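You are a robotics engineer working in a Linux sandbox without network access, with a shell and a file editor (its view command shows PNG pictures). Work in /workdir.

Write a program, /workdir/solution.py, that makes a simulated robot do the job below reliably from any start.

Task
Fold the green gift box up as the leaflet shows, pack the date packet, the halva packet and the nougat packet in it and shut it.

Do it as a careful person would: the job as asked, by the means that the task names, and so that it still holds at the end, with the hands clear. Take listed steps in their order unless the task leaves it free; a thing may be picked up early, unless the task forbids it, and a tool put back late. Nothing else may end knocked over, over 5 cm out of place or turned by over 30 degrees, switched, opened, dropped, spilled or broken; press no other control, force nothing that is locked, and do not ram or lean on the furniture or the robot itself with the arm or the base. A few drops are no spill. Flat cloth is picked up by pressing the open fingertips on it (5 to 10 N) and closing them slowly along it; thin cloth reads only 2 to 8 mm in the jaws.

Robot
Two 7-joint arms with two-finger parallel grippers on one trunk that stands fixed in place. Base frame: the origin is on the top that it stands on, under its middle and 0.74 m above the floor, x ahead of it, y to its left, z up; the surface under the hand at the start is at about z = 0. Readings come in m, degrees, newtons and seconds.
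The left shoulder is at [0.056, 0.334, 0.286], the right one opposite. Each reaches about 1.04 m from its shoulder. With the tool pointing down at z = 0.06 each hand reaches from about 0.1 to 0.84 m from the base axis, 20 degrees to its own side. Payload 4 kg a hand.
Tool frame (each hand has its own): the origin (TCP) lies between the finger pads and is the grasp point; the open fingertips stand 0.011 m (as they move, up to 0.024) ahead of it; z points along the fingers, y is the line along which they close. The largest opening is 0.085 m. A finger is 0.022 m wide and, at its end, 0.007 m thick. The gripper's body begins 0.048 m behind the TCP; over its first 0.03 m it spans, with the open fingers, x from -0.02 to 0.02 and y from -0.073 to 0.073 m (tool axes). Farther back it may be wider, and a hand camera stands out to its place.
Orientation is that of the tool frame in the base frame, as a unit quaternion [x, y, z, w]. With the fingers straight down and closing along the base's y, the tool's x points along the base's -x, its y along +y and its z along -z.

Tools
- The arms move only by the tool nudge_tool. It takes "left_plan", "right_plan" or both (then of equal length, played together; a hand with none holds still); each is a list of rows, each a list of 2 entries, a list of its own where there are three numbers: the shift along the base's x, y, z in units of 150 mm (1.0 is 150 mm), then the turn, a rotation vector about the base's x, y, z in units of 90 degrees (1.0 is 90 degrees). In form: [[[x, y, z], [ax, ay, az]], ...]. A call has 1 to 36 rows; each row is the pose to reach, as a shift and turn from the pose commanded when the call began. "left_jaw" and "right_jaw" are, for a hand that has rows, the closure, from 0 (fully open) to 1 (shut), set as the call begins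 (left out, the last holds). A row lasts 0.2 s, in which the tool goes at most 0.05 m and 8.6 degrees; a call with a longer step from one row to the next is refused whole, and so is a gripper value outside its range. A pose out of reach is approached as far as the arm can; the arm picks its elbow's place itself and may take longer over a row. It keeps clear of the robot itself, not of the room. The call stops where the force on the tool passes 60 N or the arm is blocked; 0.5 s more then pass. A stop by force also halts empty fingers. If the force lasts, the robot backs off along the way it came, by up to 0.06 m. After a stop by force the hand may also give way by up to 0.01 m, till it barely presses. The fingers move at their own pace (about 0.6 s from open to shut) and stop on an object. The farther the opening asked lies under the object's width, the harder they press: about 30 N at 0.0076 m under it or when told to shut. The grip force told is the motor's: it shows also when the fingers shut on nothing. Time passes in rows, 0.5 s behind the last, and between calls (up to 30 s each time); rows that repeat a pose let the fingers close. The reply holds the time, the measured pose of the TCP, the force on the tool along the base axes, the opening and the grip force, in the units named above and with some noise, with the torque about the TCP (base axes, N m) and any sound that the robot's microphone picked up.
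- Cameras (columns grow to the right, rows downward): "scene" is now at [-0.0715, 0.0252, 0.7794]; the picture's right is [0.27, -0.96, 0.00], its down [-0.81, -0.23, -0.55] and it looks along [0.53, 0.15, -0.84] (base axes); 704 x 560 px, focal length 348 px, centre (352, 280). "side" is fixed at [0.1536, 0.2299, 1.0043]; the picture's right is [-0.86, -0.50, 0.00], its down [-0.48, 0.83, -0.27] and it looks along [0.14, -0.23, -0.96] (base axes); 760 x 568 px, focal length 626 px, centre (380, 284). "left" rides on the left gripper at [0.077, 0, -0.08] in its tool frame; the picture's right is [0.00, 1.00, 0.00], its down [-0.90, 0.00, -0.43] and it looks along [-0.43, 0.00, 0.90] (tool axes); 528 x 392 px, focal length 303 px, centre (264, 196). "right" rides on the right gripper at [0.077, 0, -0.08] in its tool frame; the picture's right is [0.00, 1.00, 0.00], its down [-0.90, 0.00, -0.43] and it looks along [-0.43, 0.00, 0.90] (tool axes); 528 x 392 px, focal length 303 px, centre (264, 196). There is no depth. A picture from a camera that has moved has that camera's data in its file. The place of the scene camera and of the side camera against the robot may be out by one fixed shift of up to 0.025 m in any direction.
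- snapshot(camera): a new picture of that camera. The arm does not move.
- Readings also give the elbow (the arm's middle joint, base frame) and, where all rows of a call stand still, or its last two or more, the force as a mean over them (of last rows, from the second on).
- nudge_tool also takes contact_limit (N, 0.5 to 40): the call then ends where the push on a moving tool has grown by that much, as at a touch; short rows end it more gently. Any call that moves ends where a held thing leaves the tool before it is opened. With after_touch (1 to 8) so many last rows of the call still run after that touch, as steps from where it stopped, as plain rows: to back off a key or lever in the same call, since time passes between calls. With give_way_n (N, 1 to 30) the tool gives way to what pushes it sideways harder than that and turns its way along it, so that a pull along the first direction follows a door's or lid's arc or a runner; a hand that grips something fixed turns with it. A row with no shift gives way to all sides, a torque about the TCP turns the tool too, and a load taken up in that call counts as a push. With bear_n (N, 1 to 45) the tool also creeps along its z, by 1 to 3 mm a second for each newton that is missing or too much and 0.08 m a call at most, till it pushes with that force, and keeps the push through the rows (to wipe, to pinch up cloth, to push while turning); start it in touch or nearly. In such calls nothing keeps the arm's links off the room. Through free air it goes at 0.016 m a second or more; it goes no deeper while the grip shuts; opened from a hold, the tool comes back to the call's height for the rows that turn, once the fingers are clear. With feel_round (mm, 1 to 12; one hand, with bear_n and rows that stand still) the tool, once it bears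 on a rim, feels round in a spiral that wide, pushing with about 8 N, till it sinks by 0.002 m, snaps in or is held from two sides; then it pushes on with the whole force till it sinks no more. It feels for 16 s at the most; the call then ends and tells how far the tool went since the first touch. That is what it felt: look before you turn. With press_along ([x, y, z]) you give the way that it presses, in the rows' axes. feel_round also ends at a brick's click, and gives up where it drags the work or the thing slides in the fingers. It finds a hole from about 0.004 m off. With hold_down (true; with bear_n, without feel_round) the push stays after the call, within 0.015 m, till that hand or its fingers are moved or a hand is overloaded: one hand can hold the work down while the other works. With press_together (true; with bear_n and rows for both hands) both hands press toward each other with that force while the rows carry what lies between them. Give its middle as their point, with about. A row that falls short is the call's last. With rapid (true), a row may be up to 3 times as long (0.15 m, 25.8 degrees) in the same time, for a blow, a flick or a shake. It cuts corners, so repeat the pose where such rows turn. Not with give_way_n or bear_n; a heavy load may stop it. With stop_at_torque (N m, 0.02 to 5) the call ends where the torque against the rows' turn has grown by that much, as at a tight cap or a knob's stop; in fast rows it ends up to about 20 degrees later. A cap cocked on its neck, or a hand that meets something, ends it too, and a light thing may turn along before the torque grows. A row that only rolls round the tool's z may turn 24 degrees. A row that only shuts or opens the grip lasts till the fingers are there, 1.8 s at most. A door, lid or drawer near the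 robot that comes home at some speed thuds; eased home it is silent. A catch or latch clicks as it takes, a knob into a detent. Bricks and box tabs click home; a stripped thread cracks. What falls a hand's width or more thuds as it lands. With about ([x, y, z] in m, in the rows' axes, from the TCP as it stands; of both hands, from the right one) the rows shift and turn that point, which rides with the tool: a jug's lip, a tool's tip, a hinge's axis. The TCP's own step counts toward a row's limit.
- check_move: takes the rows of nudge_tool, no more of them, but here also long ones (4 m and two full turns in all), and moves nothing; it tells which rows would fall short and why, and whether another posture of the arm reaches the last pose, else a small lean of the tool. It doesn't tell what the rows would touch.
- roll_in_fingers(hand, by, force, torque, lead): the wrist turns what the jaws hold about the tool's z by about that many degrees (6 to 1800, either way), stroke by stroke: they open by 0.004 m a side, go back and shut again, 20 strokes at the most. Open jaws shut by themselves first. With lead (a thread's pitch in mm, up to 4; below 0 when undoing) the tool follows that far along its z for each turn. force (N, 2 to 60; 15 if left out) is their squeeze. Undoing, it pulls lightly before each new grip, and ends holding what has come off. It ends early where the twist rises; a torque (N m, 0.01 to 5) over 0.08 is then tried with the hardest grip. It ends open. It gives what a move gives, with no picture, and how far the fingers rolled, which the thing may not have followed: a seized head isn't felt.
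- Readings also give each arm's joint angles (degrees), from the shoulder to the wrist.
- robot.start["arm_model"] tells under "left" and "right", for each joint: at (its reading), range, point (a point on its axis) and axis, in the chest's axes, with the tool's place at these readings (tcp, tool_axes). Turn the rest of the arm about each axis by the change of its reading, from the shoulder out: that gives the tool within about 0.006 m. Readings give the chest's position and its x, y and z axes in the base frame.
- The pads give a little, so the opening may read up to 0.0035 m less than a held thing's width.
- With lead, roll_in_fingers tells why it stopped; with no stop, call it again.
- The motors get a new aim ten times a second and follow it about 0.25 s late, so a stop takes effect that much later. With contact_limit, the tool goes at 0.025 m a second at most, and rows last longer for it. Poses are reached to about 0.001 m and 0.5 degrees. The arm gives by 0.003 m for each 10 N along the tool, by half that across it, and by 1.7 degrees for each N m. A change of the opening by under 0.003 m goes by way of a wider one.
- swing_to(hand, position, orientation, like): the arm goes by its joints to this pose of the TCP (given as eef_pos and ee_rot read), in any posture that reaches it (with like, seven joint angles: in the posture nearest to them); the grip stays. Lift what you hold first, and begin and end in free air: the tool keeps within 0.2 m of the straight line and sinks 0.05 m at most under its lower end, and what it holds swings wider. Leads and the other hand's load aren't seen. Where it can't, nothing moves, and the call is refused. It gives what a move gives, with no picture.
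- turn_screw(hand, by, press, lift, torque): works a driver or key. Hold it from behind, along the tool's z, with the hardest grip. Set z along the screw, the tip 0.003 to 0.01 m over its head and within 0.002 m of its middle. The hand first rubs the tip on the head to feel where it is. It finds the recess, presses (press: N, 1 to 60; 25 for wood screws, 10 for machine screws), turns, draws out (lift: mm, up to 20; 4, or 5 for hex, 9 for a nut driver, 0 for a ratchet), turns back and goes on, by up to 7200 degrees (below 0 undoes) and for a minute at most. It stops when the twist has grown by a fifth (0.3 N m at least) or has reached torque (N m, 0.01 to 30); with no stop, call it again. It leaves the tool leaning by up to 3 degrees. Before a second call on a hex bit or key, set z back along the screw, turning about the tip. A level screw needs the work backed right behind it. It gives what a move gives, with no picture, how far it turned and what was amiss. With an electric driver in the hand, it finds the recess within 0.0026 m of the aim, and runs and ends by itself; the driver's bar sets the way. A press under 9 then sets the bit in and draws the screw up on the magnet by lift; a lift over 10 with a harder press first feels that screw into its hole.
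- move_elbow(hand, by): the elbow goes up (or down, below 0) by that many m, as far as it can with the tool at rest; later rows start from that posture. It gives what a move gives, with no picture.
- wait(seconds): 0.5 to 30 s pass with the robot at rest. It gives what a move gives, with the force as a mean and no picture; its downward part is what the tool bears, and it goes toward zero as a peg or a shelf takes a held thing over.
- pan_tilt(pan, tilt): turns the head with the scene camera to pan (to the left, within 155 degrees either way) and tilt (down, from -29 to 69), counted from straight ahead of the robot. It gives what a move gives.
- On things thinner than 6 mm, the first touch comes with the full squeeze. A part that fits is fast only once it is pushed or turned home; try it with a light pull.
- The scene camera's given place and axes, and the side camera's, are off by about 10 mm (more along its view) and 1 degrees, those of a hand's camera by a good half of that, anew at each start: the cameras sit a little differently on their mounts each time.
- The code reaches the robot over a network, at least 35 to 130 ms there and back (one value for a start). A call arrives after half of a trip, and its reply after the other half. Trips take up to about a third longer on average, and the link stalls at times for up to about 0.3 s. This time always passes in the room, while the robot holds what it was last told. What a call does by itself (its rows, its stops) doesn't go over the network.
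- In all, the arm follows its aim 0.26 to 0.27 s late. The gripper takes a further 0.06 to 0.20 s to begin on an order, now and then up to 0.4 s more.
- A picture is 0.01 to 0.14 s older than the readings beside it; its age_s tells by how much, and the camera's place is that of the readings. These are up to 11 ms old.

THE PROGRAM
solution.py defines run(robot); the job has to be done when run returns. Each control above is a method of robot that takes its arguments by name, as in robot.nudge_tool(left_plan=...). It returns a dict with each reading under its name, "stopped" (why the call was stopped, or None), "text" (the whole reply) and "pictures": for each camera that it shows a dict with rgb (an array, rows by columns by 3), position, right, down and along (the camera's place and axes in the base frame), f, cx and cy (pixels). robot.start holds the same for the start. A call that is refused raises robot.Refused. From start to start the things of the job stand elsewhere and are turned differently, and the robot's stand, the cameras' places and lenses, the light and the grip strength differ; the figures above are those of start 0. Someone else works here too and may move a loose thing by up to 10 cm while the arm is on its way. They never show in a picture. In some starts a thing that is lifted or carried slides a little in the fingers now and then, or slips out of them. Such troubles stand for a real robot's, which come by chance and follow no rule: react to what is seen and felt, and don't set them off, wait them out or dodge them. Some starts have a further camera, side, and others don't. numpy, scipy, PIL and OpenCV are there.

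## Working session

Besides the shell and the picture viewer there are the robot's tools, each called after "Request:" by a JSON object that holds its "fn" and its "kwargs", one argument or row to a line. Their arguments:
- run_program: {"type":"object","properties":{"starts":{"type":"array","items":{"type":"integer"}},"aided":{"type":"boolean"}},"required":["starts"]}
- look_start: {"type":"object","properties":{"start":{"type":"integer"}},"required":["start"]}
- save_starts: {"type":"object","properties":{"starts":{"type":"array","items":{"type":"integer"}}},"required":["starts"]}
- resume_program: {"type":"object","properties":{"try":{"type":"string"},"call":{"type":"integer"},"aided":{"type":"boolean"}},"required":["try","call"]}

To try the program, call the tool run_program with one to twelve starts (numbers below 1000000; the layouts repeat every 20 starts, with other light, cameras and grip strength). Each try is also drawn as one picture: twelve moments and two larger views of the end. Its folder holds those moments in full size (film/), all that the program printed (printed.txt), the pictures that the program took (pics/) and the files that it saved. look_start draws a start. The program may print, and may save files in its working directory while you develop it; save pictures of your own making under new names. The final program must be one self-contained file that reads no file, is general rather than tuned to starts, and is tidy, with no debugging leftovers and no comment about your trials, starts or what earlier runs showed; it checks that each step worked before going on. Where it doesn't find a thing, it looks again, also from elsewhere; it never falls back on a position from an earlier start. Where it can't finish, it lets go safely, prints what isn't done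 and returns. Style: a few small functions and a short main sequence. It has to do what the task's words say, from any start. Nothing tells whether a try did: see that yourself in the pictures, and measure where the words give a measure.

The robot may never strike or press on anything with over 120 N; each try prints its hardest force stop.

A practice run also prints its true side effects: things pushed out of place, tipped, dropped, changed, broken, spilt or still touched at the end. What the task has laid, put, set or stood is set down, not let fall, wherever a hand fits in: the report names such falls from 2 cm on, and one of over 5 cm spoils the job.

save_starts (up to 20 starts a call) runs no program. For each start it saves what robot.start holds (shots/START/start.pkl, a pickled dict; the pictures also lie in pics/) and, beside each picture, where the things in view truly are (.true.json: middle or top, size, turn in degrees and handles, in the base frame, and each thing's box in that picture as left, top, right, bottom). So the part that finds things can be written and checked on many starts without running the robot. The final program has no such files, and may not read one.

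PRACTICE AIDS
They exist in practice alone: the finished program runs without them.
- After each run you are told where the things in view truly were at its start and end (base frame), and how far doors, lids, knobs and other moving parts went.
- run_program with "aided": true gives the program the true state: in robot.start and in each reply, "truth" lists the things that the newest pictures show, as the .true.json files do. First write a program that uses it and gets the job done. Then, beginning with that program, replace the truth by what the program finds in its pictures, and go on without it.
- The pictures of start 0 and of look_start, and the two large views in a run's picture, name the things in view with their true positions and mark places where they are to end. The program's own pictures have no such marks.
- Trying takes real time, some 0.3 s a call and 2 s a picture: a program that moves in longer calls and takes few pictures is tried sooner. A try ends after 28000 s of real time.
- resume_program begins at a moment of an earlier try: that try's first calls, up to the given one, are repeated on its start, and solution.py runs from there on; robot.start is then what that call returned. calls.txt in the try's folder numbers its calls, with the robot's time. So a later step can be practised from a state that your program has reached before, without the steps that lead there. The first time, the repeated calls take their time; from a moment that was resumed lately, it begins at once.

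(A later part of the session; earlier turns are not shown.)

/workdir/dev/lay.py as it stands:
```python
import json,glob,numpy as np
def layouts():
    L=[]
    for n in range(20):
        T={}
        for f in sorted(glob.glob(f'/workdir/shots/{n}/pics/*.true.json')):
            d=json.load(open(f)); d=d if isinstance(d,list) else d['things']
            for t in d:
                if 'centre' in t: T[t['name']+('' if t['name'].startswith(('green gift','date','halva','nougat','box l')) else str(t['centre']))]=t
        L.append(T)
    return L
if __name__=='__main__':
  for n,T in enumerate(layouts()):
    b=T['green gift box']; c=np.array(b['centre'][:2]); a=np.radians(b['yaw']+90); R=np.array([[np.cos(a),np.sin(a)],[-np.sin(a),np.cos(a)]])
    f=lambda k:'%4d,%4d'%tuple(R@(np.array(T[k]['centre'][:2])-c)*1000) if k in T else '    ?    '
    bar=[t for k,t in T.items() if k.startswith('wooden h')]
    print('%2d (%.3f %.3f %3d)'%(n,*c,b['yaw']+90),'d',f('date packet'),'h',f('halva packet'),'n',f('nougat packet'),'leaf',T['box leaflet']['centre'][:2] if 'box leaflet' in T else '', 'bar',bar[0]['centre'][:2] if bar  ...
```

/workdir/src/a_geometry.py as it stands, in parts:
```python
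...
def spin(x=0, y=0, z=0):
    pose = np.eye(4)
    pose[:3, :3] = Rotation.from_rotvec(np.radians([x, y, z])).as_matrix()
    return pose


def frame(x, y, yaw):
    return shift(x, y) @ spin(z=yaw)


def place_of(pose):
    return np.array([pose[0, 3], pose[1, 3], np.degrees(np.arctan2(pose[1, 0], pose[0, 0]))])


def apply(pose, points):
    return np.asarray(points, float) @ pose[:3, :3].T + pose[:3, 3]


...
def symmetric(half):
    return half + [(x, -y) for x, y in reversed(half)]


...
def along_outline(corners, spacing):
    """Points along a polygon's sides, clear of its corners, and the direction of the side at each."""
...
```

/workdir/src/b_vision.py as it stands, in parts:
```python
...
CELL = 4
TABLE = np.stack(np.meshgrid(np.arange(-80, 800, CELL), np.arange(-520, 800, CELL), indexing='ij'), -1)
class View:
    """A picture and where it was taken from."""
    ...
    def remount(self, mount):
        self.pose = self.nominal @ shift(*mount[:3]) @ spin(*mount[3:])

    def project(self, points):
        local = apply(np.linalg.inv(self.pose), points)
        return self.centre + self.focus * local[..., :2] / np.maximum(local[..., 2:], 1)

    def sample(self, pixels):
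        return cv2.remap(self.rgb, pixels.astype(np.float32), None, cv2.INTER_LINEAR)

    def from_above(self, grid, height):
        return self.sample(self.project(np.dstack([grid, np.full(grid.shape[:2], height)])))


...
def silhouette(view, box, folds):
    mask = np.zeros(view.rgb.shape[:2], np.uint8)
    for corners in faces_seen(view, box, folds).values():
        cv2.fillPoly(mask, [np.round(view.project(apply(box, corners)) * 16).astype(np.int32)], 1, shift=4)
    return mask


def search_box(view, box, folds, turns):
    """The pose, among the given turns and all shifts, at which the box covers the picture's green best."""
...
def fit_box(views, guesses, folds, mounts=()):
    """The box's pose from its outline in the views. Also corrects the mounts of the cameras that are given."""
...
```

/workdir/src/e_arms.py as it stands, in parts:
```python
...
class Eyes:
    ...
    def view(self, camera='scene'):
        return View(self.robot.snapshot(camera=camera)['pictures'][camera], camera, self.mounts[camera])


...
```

```bash
cd /workdir; cat runs/036_start14/calls.txt | cut -c1-400; python3 - <<'E'
import pickle,numpy as np
from scipy.spatial.transform import Rotation as R
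for n in range(20):
    s=pickle.load(open(f'shots/{n}/start.pkl','rb'))
    print(n,*[(np.round(np.array(s[h+'_eef_pos'])*1000).astype(int).tolist(),int((R.from_quat(s[h+'_ee_rot'])*R.from_quat([0,1,0,0]).inv()).as_euler('zyx',degrees=True)[0]),np.round(s[h+'_joint angles']).astype(int).tolist()) for h in('left','right')],s['head pan, tilt'])
E
```

```text
1 4.2 s nudge_tool
0 ([473, 328, 280], 0, [-44, 31, -70, 92, 30, 78, 151]) ([445, -115, 249], 0, [8, 24, -30, 91, 13, 69, 139]) [15.9, 56.9]
1 ([549, 389, 238], 0, [28, 37, 61, 84, -33, 78, -145]) ([450, -93, 257], 0, [11, 26, -30, 87, 13, 71, 137]) [6.6, 68.8]
2 ([483, 370, 274], 0, [42, 32, 76, 93, -31, 80, -142]) ([449, -97, 236], 0, [12, 26, -28, 90, 13, 67, 138]) [-2.2, 63.1]
3 ([474, 422, 301], 0, [34, 28, 74, 89, -27, 83, -139]) ([455, -70, 294], 0, [22, 24, -18, 79, 8, 78, 140]) [4.5, 64.0]
4 ([399, 228, 300], 0, [-41, 29, -86, 98, 30, 81, 130]) ([447, -107, 295], 0, [8, 23, -33, 84, 12, 77, 139]) [1.4, 66.2]
5 ([375, 266, 336], 0, [122, -34, 72, 101, 32, 91, 127]) ([535, -92, 274], 0, [10, 36, -32, 68, 18, 81, 140]) [13.3, 63.2]
6 ([403, 364, 338], 0, [113, -42, 71, 97, 39, 97, 137]) ([369, -75, 340], 0, [27, 13, -16, 86, 4, 82, 137]) [8.1, 58.6]
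7 ([427, 336, 285], 0, [-55, 30, -81, 98, 30, 78, 148]) ([376, -3, 332], 0, [48, 20, 3, 77, -1, 83, 135]) [24.7, 67.1]
8 ([497, 348, 240], 0, [42, 35, 74, 95, -35, 76, -143]) ([451, -91, 236], 0, [13, 27, -28, 89, 13, 68, 137]) [4.1, 59.2]
9 ([435, 452, 272], 0, [9, 15, 35, 98, -9, 70, -152]) ([376, 14, 236], 0, [47, 25, -1, 88, 0, 67, 132]) [20.6, 62.4]
10 ([431, 466, 335], 0, [4, 12, 30, 89, -6, 80, -153]) ([374, 37, 320], 0, [52, 24, 4, 73, -2, 83, 132]) [17.7, 61.6]
11 ([468, 275, 320], 0, [-32, 24, -58, 86, 20, 82, 153]) ([437, -142, 279], 0, [-2, 22, -40, 90, 14, 73, 140]) [22.7, 64.2]
12 ([441, 318, 282], 0, [-50, 37, -87, 97, 37, 83, 139]) ([369, -74, 334], 0, [27, 13, -16, 87, 4, 80, 137]) [2.8, 62.1]
13 ([531, 482, 262], 0, [9, 32, 46, 80, -23, 78, -143]) ([376, 22, 271], 0, [48, 24, 0, 83, 0, 73, 132]) [18.3, 62.9]
14 ([405, 507, 300], 0, [-8, 12, 24, 95, -5, 74, -147]) ([373, 52, 310], 0, [52, 26, 3, 73, -1, 82, 130]) [21.5, 61.8]
15 ([450, 306, 258], 0, [-44, 29, -70, 98, 28, 73, 147]) ([457, -54, 247], 0, [21, 28, -21, 83, 11, 71, 136]) [7.8, 61.9]
16 ([449, 308, 340], 0, [-48, 32, -85, 87, 32, 90, 144]) ([456, -57, 232], 0, [20, 29, -22, 85, 11, 68, 136]) [15.6, 59.9]
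17 ([456, 598, 259], 0, [-18, 26, 24, 84, -11, 73, -136]) ([375, 30, 311], 0, [49, 24, 0, 76, 0, 81, 131]) [21.4, 61.6]
18 ([471, 377, 234], 0, [37, 28, 65, 100, -27, 70, -145]) ([376, 0, 239], 0, [44, 24, -3, 90, 1, 67, 133]) [17.5, 59.0]
19 ([407, 214, 317], 0, [-32, 19, -68, 94, 18, 79, 142]) ([442, -129, 291], 0, [2, 22, -36, 87, 13, 75, 140]) [-3.1, 62.5]
```

```bash
cd /workdir/src; cat > t_prep.py <<'E'
import sys,pickle; sys.path.insert(0,'../dev')
exec(open('a_geometry.py').read()+open('b_vision.py').read())
from lay import layouts
np.set_printoptions(precision=2,suppress=True,linewidth=170)
D=[]; rows=[]
for n,T in enumerate(layouts()):
    s=pickle.load(open(f'../shots/{n}/start.pkl','rb')); b=T['green gift box']; true=frame(b['centre'][0]*1000,b['centre'][1]*1000,b['yaw']+90)
    v=View(s['pictures']['scene'],'scene',np.zeros(6)); g=search_box(v,true,{},range(-8,9,2)); m={'scene':np.zeros(6)}; B=fit_box([v],[g],{},m)
    P=np.linalg.inv(v.nominal)@true@np.linalg.inv(B)@v.pose; mount=np.r_[P[:3,3],np.degrees(Rotation.from_matrix(P[:3,:3]).as_rotvec())]; v.remount(mount)
    pk={k:frame(T[k+' packet']['centre'][0]*1000,T[k+' packet']['centre'][1]*1000,T[k+' packet']['yaw']) for k in('date','halva','nougat')}
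    D.append(dict(pic=s['pictures']['scene'],mount=mount,box=true,packets=pk))
    out='%2d'%n; ims=[]
    for k,(L,W) in dict(date=(85,45),halva=(70,45),nougat=(80,34)).items():
        G=np.stack(np.meshgrid(np.arange(-70,70),np.arange(-50,50),indexing='ij'),-1); w=apply(pk[k],np.dstack([G,np.zeros(G.shape[:2])]))[...,:2]
        im=v.from_above(w,21); ins=(abs(G[...,0])<L/2-3)&(abs(G[...,1])<W/2-3); ring=(abs(G[...,0])>L/2+14)|(abs(G[...,1])>W/2+14)
        a=np.median(im[ins],0); t=np.median(im[ring],0); r=np.log(a/t); out+=' %s t%s l%.2f rg%.2f gb%.2f'%(k[0],t.astype(int),r[1],r[0]-r[1],r[1]-r[2]); ims.append(im)
    print(out); rows.append(np.hstack(ims))
pickle.dump(D,open('/tmp/D.pkl','wb'))
cv2.imwrite('../v/pk.png',np.vstack([np.hstack(rows[i:i+5]) for i in range(0,20,5)])[...,::-1])
E
python3 t_prep.py
```

```text
 0 d t[146 125 106] l-0.64 rg0.26 gb0.19 h t[184 161 135] l0.16 rg0.03 gb0.07 n t[196 171 147] l-0.20 rg0.27 gb-0.15
 1 d t[120 106  87] l-0.51 rg0.27 gb0.22 h t[157 144 120] l0.19 rg0.02 gb0.06 n t[187 172 148] l-0.15 rg0.25 gb-0.14
 2 d t[131 113  90] l-0.58 rg0.25 gb0.21 h t[136 121  97] l0.02 rg0.04 gb0.09 n t[163 146 120] l-0.05 rg0.21 gb-0.16
 3 d t[143 131 115] l-0.60 rg0.27 gb0.22 h t[163 152 136] l0.04 rg0.04 gb0.08 n t[180 169 155] l-0.13 rg0.23 gb-0.14
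 4 d t[128 111  89] l-0.60 rg0.27 gb0.22 h t[141 124  99] l0.06 rg0.03 gb0.07 n t[168 149 125] l0.04 rg0.15 gb-0.14
 5 d t[135 127 107] l-0.56 rg0.25 gb0.22 h t[134 126 105] l0.11 rg0.02 gb0.08 n t[183 177 157] l-0.18 rg0.26 gb-0.15
 6 d t[149 132 113] l-0.59 rg0.27 gb0.23 h t[174 163 144] l0.11 rg0.03 gb0.07 n t[174 161 144] l0.09 rg0.13 gb-0.14
 7 d t[180 161 129] l-0.60 rg0.28 gb0.22 h t[238 214 175] l0.12 rg-0.07 gb0.05 n t[247 222 184] l-0.06 rg0.08 gb-0.13
 8 d t[120 109  90] l-0.50 rg0.24 gb0.16 h t[144 130 106] l0.12 rg0.02 gb0.06 n t[150 136 112] l-0.16 rg0.31 gb-0.18
 9 d t[119 101  81] l-0.57 rg0.25 gb0.20 h t[160 138 112] l0.32 rg-0.01 gb-0.02 n t[145 122  98] l-0.13 rg0.29 gb-0.18
10 d t[121 103  85] l-0.51 rg0.23 gb0.19 h t[149 136 118] l0.07 rg0.03 gb0.08 n t[164 150 133] l-0.20 rg0.27 gb-0.16
11 d t[121 102  82] l-0.62 rg0.21 gb0.19 h t[129 120 103] l0.22 rg0.03 gb0.08 n t[169 159 140] l-0.01 rg0.17 gb-0.16
12 d t[135 111  91] l-0.53 rg0.27 gb0.23 h t[172 147 126] l0.12 rg0.03 gb0.06 n t[174 149 131] l-0.07 rg0.18 gb-0.14
13 d t[112 100  82] l-0.58 rg0.24 gb0.16 h t[133 120  98] l0.18 rg0.02 gb0.07 n t[146 132 109] l0.08 rg0.15 gb-0.14
14 d t[116 100  78] l-0.45 rg0.23 gb0.19 h t[146 128 101] l0.14 rg0.02 gb0.06 n t[161 142 114] l-0.10 rg0.25 gb-0.16
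15 d t[130 105  86] l-0.62 rg0.28 gb0.25 h t[138 113  95] l0.06 rg0.03 gb0.08 n t[165 139 119] l-0.21 rg0.28 gb-0.17
16 d t[116 103  88] l-0.65 rg0.24 gb0.23 h t[136 127 108] l0.13 rg0.02 gb0.07 n t[165 156 137] l-0.15 rg0.25 gb-0.15
17 d t[117 107  95] l-0.56 rg0.22 gb0.20 h t[133 128 116] l0.08 rg0.03 gb0.08 n t[139 134 124] l-0.18 rg0.29 gb-0.16
18 d t[97 80 62] l-0.67 rg0.27 gb0.24 h t[143 119  91] l0.13 rg0.02 gb0.06 n t[131 107  82] l-0.20 rg0.30 gb-0.18
19 d t[141 124 104] l-0.65 rg0.26 gb0.20 h t[183 165 142] l0.14 rg0.03 gb0.07 n t[195 175 154] l-0.01 rg0.17 gb-0.13[ WARN:0@12.602] global loadsave.cpp:1063 imwrite_ Unsupported depth image for selected encoder is fallbacked to CV_8U.
```

View /workdir/v/pk.png

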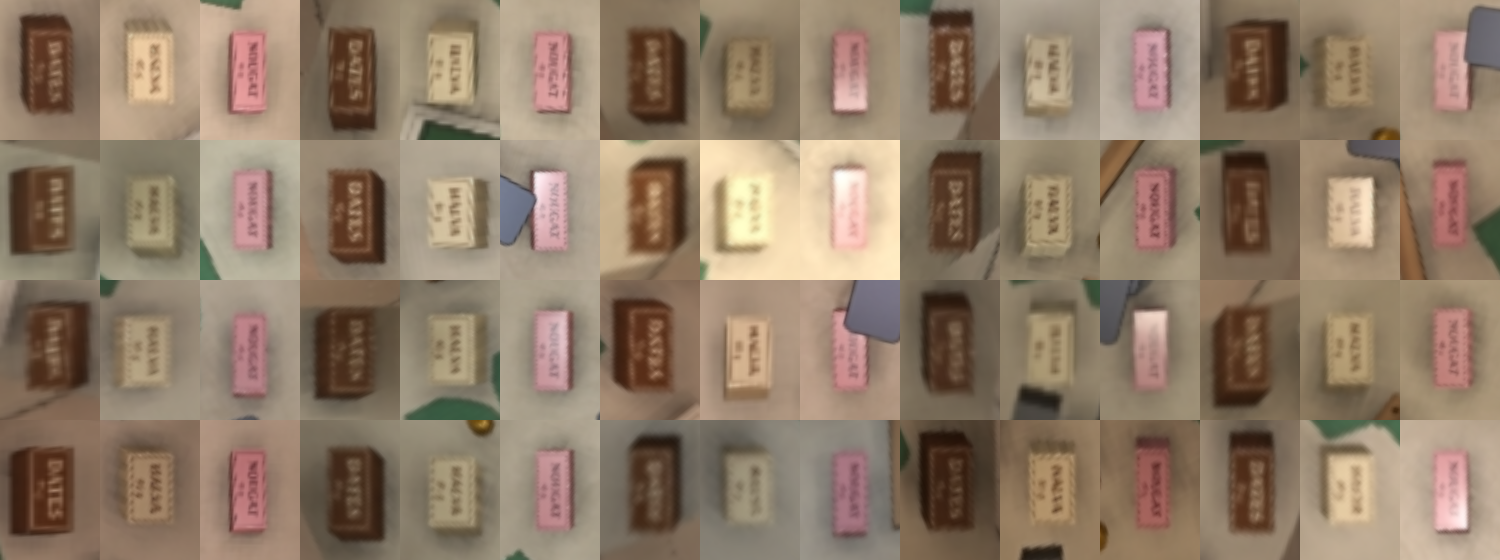

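```bash
cd /workdir/src; cat > c_packets.py <<'E'


class Packet(NamedTuple):
    """A packet's length, width and height, and how its shades differ from those of the table."""
    size: tuple
    contrast: tuple


PACKETS = {'date': Packet((85, 45, 22), (-0.5, 0.7, 0.55)),
           'halva': Packet((70, 45, 20), (0.18, 0.05, 0.17)),
           'nougat': Packet((80, 34, 20), (-0.05, 0.6, -0.42))}


def shades(rgb):
    """Brightness, redness and yellowness, on a scale at which the light only adds to them."""
    red, green, blue = np.moveaxis(np.log(rgb + 4), -1, 0)
    return np.stack([green, 3 * (red - green), 3 * (green - blue)], -1)


def rectangle(length, width):
    return np.array(symmetric([(-length / 2, width / 2), (length / 2, width / 2)]))


def packet_scores(view, packet, centres, yaw, gap):
    """How well the packet's rim shows in the picture if it lies at each of the centres; 1 at best."""
    length, width, height = packet.size
    points, directions = along_outline(rectangle(length, width) @ spin(z=yaw)[:2, :2].T, 3.5 * gap)
    outward = directions @ [[0, 1], [-1, 0]]
    rim = centres[:, None] + points
    facing = ((view.pose[:2, 3] - rim) * outward).sum(axis=2) > 0
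    inside = view.project(np.dstack([rim - gap * outward, np.full(facing.shape, height)]))
    outside = view.project(np.dstack([rim + gap * outward, height * ~facing]))
    contrast = (shades(view.sample(inside)) - shades(view.sample(outside))) / np.linalg.norm(packet.contrast)
    wanted = packet.contrast / np.linalg.norm(packet.contrast)
    astray = np.linalg.norm(np.cross(contrast, wanted), axis=2)
    return (np.tanh(1.5 * contrast @ wanted) / (1 + astray ** 2)).mean(axis=1)


def search_packet(view, packet, centres):
    """The best score and pose for the packet near any of the centres."""
    yaws = np.arange(0, 180, 12)
    for gap, spread in ((4, 1.5), (2.5, 0.5), (1.5, 0)):
        scores = np.array([packet_scores(view, packet, centres, yaw, gap) for yaw in yaws])
        turn, index = np.unravel_index(scores.argmax(), scores.shape)
        if gap == 4:
            score = scores.max()
        pose = frame(*centres[index], yaws[turn])
        centres = centres[index] + spread * np.array(list(itertools.product(range(-5, 6), repeat=2)))
        yaws = yaws[turn] + 2 * spread * np.arange(-4, 5)
    return score, pose


def bare_table(view, box, folds):
    """Which cells of TABLE are bare or under the box: those that no edge in the picture cuts off from it."""
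    smooth = cv2.GaussianBlur(shades(view.rgb), (0, 0), 1) * (1, 0.6, 0.6)
    edges = np.linalg.norm(np.gradient(smooth, axis=(0, 1)), axis=(0, 3)) > 0.022
    edges = np.pad(edges[1:-1, 1:-1], 1, constant_values=True) & ~ndimage.binary_dilation(silhouette(view, box, folds), iterations=5)
    pixels = view.project(np.dstack([TABLE, np.zeros(TABLE.shape[:2])])).astype(np.float32)
    clear = cv2.remap((~edges).astype(np.uint8), pixels, None, cv2.INTER_NEAREST)
    regions = ndimage.label(ndimage.binary_opening(clear, np.ones((4, 4))))[0]
    return regions == regions[tuple(((box[:2, 3] - TABLE[0, 0]) // CELL).astype(int))]
E
cat > t_pk.py <<'E'
import sys,pickle,time
exec(''.join(open(f).read() for f in('a_geometry.py','b_vision.py','c_packets.py')))
np.set_printoptions(precision=1,suppress=True,linewidth=170)
D=pickle.load(open('/tmp/D.pkl','rb')); ims=[]
for n,d in enumerate(D):
    v=View(d['pic'],'scene',d['mount']); bare=bare_table(v,d['box'],{}); im=v.from_above(TABLE,0); im[bare]=im[bare]*.6+(0,0,90)
    near=ndimage.distance_transform_edt(~bare)*CELL<50; C=TABLE[near&~bare&(TABLE.sum(2)%8==0)].astype(float); out='%2d %d'%(n,len(C)); t=time.time()
    for k,p in PACKETS.items():
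        s,P=search_packet(v,p,C); e=place_of(np.linalg.inv(d['packets'][k])@P); e[2]=(e[2]+90)%180-90
        s2,P2=search_packet(v,p,C[np.linalg.norm(C-d['packets'][k][:2,3],axis=1)>50])
        out+=' %s %.2f/%.2f %s'%(k[0],s,s2,e)
        for Q,col in((P,(255,255,0)),(P2,(255,0,0))):
            q=(apply(Q,np.c_[rectangle(*p.size[:2]),np.zeros(4)])[:,:2]-TABLE[0,0])/CELL; cv2.polylines(im,[np.round(q[:,::-1]).astype(np.int32)],True,col)
    print(out,'%.1fs'%(time.time()-t)); ims.append(im[::-1,::-1])
cv2.imwrite('../v/pk.png',np.vstack([np.hstack(ims[i:i+5]) for i in range(0,20,5)])[...,::-1].clip(0,255).astype(np.uint8))
E
python3 t_pk.py
```

```text
 0 7936 d 0.89/0.47 [-3.5 -2.   0. ] h 0.84/0.37 [-2.  -0.4  0. ] n 0.89/0.35 [ 0.8 -1.2 -1. ] 4.2s
 1 7604 d 0.85/0.45 [5.5 0.7 0. ] h 0.70/0.32 [-2.5  0.4  0. ] n 0.86/0.42 [0.6 0.4 0. ] 4.0s
 2 6712 d 0.90/0.47 [4.4 3.6 0. ] h 0.70/0.32 [1.3 0.6 0. ] n 0.66/0.35 [ 1.7 -0.5 -1. ] 3.2s
 3 7600 d 0.73/0.48 [-4.4  1.4  1. ] h 0.73/0.31 [-1.3 -1.3  0. ] n 0.84/0.31 [-0.3 -0.4  0. ] 3.3s
 4 7829 d 0.87/0.46 [-2.6  3.  -2. ] h 0.73/0.32 [ 1.4 -1.1  0. ] n 0.61/0.32 [0.2 1.5 1. ] 4.2s
 5 7025 d 0.83/0.46 [-0.7 -3.4  1. ] h 0.78/0.34 [-1.4 -0.  -1. ] n 0.90/0.41 [-0.8 -0.7  0. ] 3.1s
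 6 7743 d 0.89/0.45 [7.1 5.6 1. ] h 0.79/0.36 [1.5 0.1 0. ] n 0.54/0.37 [ 0.2 -0.7  1. ] 3.0s
 7 7397 d 0.88/0.44 [-2.1  4.1 -1. ] h 0.39/0.35 [-1.7  0.5  1. ] n 0.38/0.38 [512.2  86.4  46. ] 2.6s
 8 7709 d 0.84/0.47 [-6.8  5.5 -3. ] h 0.79/0.39 [-2.3 -2.4 -1. ] n 0.93/0.36 [-0.3  1.4  0. ] 2.6s
 9 7943 d 0.83/0.51 [-3.1 -3.6  0. ] h 0.39/0.39 [ -94.4 -501.4   84. ] n 0.86/0.33 [-3.  -0.2 -1. ] 2.8s
10 7206 d 0.85/0.43 [-4.7  4.6 -3. ] h 0.83/0.36 [ 0.8 -3.4  1. ] n 0.81/0.30 [ 3.5 -1.  -1. ] 2.5s
11 7493 d 0.83/0.47 [ 1.1 -4.5 -1. ] h 0.78/0.36 [-0.9 -0.4 -2. ] n 0.72/0.39 [-0.8  1.4  0. ] 3.2s
12 6533 d 0.87/0.50 [-3.9 -5.8  0. ] h 0.78/0.39 [ 0.5 -1.5  1. ] n 0.58/0.36 [0. 0. 1.] 2.4s
13 8263 d 0.80/0.47 [-3.8 -1.4  1. ] h 0.75/0.38 [0.6 0.4 1. ] n 0.46/0.34 [-2.4 -1.5  1. ] 2.4s
14 8949 d 0.82/0.46 [ 1.9 -7.2  0. ] h 0.79/0.42 [-1.3 -0.9  0. ] n 0.83/0.33 [-2.8  0.7  0. ] 2.5s
15 7566 d 0.88/0.48 [-0.2 -7.6  0. ] h 0.79/0.31 [-1.8 -0.1  1. ] n 0.88/0.33 [-0.2 -1.   1. ] 2.7s
16 7382 d 0.84/0.43 [ 3.4  3.6 -1. ] h 0.83/0.32 [0.5 1.5 0. ] n 0.81/0.31 [-0.2  2.1  0. ] 3.5s
17 7615 d 0.87/0.42 [-3.2  4.1  0. ] h 0.74/0.36 [-0.4 -0.3  1. ] n 0.86/0.36 [1.  0.5 1. ] 3.0s
18 6428 d 0.85/0.53 [-6.5 -5.5  1. ] h 0.71/0.36 [-1.3  2.9 -2. ] n 0.90/0.42 [-2.   2.1  0. ] 2.4s
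19 7458 d 0.85/0.45 [-5.5  1.2  0. ] h 0.66/0.37 [0.9 1.2 1. ] n 0.63/0.35 [0.8 1.3 2. ] 2.8s
```

View /workdir/v/pk.png

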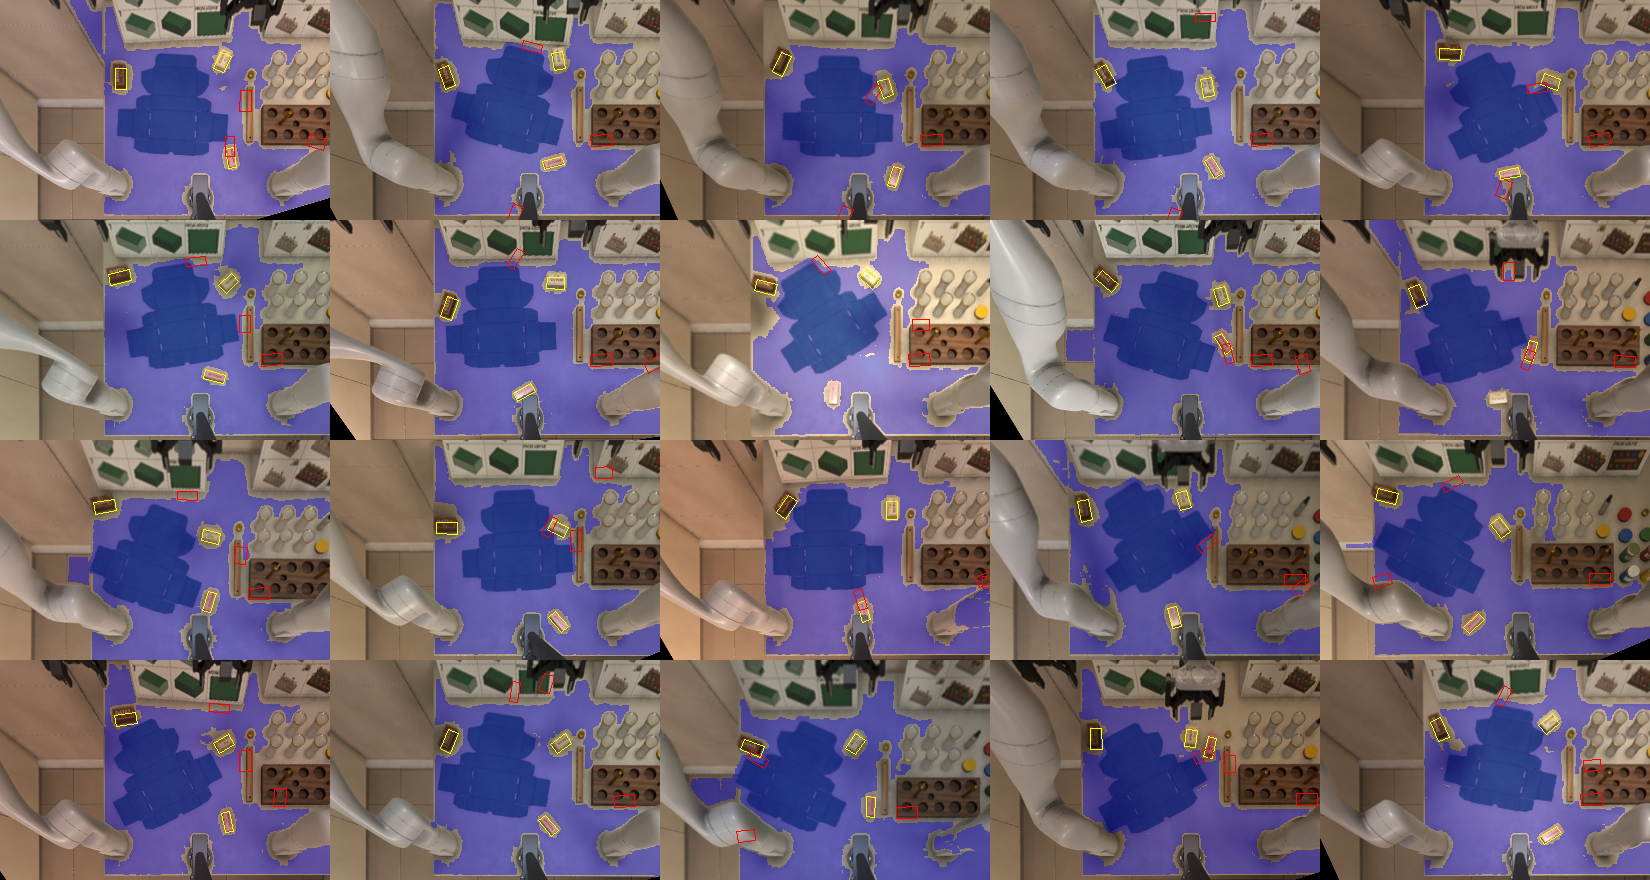

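```bash
cd /workdir/src; cat > c_packets.py <<'E'


class Packet(NamedTuple):
    """A packet's name, its length, width and height as it lies, and how its shades differ from the table's."""
    name: str
    size: tuple
    contrast: tuple
    pose: np.ndarray = None


PACKETS = (Packet('date', (85, 45, 22), (-0.5, 0.7, 0.55)),
           Packet('halva', (70, 45, 20), (0.18, 0.05, 0.17)),
           Packet('nougat', (80, 34, 20), (-0.05, 0.6, -0.42)))
GLARE = np.array([0.4, -0.1, -0.25])


def shades(rgb):
    """Brightness, redness and yellowness, on a scale at which the light only adds to them."""
    red, green, blue = np.moveaxis(np.log(rgb + 4), -1, 0)
    return np.stack([green, 3 * (red - green), 3 * (green - blue)], -1)


def rectangle(length, width, height=0):
    return np.array([(x, y, height) for x, y in symmetric([(-length / 2, width / 2), (length / 2, width / 2)])])


def packet_scores(view, packet, centres, yaw, gap):
    """How well the packet's rim shows in the picture if it lies at each of the centres; 1 at best."""
    points, directions = along_outline(apply(spin(z=yaw), rectangle(*packet.size))[:, :2], 3.5 * gap)
    outward, rim = directions @ [[0, 1], [-1, 0]], centres[:, None] + points
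    hidden = ((view.pose[:2, 3] - rim) * outward).sum(axis=2) < 0
    inside = view.sample(view.project(np.dstack([rim - gap * outward, np.full(hidden.shape, packet.size[2])])))
    outside = view.sample(view.project(np.dstack([rim + gap * outward, packet.size[2] * hidden])))
    likeness = []
    for wanted in (np.array(packet.contrast), 0.45 * np.array(packet.contrast) + 0.55 * GLARE):
        contrast = (shades(inside) - shades(outside)) / (wanted @ wanted)
        likeness.append(np.tanh(1.5 * contrast @ wanted) / (1 + (np.cross(contrast, wanted) ** 2).sum(axis=2)))
    return np.maximum(likeness[0], 0.8 * likeness[1]).mean(axis=1)


def search_packet(view, packet, centres):
    """The best score for the packet near any of the centres, and the packet with that pose."""
    yaws, best = np.arange(0, 180, 12), 0
    for gap, spread in ((4, 1.5), (2.5, 0.5), (1.5, 0)):
        scores = np.array([packet_scores(view, packet, centres, yaw, gap) for yaw in yaws])
        turn, index = np.unravel_index(scores.argmax(), scores.shape)
        best, pose = max(best, scores.max()), frame(*centres[index], yaws[turn])
        centres = centres[index] + spread * np.array(list(itertools.product(range(-5, 6), repeat=2)))
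        yaws = yaws[turn] + 2 * spread * np.arange(-4, 5)
    return best, packet._replace(pose=pose)


def bare_table(view, box):
    """The cells of TABLE that are under the flat blank, or around it and not cut off by an edge in the picture."""
    fine, coarse = (np.linalg.norm(np.gradient(cv2.GaussianBlur(shades(view.rgb), (0, 0), blur) * (1, 0.6, 0.6), axis=(0, 1)),
                                   axis=(0, 3)) for blur in (1, 4))
    pixels = view.project(np.dstack([TABLE, np.zeros(TABLE.shape[:2])])).astype(np.float32)
    smooth, blank = (cv2.remap(mask.astype(np.uint8), pixels, None, cv2.INTER_NEAREST) > 0
                     for mask in (fine < 0.013 + 0.7 * coarse, silhouette(view, box, {})))
    blank = ndimage.binary_dilation(blank, iterations=3)
    regions = ndimage.label(ndimage.binary_opening(smooth & ~blank, np.ones((4, 4))))[0]
    labels, contact = np.unique(regions[ndimage.binary_dilation(blank)], return_counts=True)
    things = ~blank & ~np.isin(regions, labels[(labels > 0) & (contact > 20)])
    return ~ndimage.binary_opening(things, np.ones((4, 4)))
E
sed -i 's/bare_table(v,d\[.box.\],{})/bare_table(v,d["box"])/; s/for k,p in PACKETS.items():/for p in PACKETS:\n        k=p.name/; s/s,P=search_packet(v,p,C);/s,P=search_packet(v,p,C); P=P.pose;/; s/axis=1)>50\])/axis=1)>50]); P2=P2.pose/; s/np.c_\[rectangle(\*p.size\[:2\]),np.zeros(4)\]/rectangle(*p.size)/; s/s,s2,e)/s,s2,np.round(e).astype(int))/' t_pk.py; python3 t_pk.py
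```

```text
 0 7578 d 0.89/0.50 [-2 -2  1] h 0.84/0.55 [-2  0  0] n 0.89/0.40 [ 1 -1 -1] 3.5s
 1 7107 d 0.86/0.51 [6 1 0] h 0.77/0.52 [-2  0  0] n 0.86/0.48 [1 0 0] 4.2s
 2 7162 d 0.90/0.55 [5 4 1] h 0.71/0.49 [1 1 0] n 0.73/0.44 [1 0 0] 4.5s
 3 7470 d 0.74/0.52 [-4  1  1] h 0.73/0.45 [-1 -1  0] n 0.84/0.41 [0 0 0] 4.6s
 4 7672 d 0.89/0.52 [-3  3 -1] h 0.73/0.51 [ 1 -1  0] n 0.66/0.39 [0 1 1] 3.5s
 5 6828 d 0.83/0.55 [-1 -3  1] h 0.78/0.45 [-1  0 -1] n 0.90/0.46 [-1 -1  0] 2.9s
 6 7489 d 0.89/0.50 [ 5  5 -1] h 0.79/0.47 [2 0 1] n 0.61/0.44 [ 0 -1  1] 3.2s
 7 5355 d 0.88/0.50 [-2  4 -1] h 0.42/0.40 [-4  3  0] n 0.49/0.45 [-1  0 -1] 2.2s
 8 7504 d 0.84/0.54 [-7  4 -1] h 0.79/0.48 [-2 -2 -1] n 0.93/0.41 [0 1 0] 3.0s
 9 7747 d 0.83/0.56 [-3 -5  2] h 0.73/0.47 [ 2  1 -1] n 0.86/0.39 [-3  0 -1] 3.0s
10 6885 d 0.86/0.50 [-4  3  0] h 0.83/0.45 [ 1 -3  1] n 0.81/0.36 [ 3 -1 -1] 2.7s
11 7428 d 0.84/0.52 [ 1 -2  0] h 0.78/0.47 [-1  0 -2] n 0.75/0.44 [1 1 0] 2.9s
12 6667 d 0.89/0.52 [-7 -5  1] h 0.78/0.46 [ 0 -2  1] n 0.62/0.37 [0 0 1] 2.9s
13 8302 d 0.81/0.54 [-4 -2  1] h 0.77/0.47 [1 1 1] n 0.61/0.48 [-1  0 -1] 3.3s
14 8484 d 0.84/0.51 [ 2 -6  2] h 0.79/0.45 [-1 -1  0] n 0.83/0.46 [-2  1  0] 3.7s
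15 7719 d 0.88/0.52 [ 0 -8  0] h 0.81/0.44 [-2  0  1] n 0.88/0.40 [ 0 -1  1] 3.4s
16 7227 d 0.91/0.50 [ 3  2 -2] h 0.83/0.46 [0 2 0] n 0.85/0.41 [0 2 0] 3.1s
17 8242 d 0.87/0.51 [-3  3  0] h 0.75/0.46 [0 0 1] n 0.86/0.41 [1 1 1] 3.1s
18 7718 d 0.86/0.56 [-6 -2  3] h 0.72/0.47 [-1  2 -2] n 0.90/0.42 [-2  2  0] 2.9s
19 6398 d 0.85/0.49 [-5  1  0] h 0.68/0.52 [1 1 1] n 0.71/0.43 [-1  1  1] 2.5s
```

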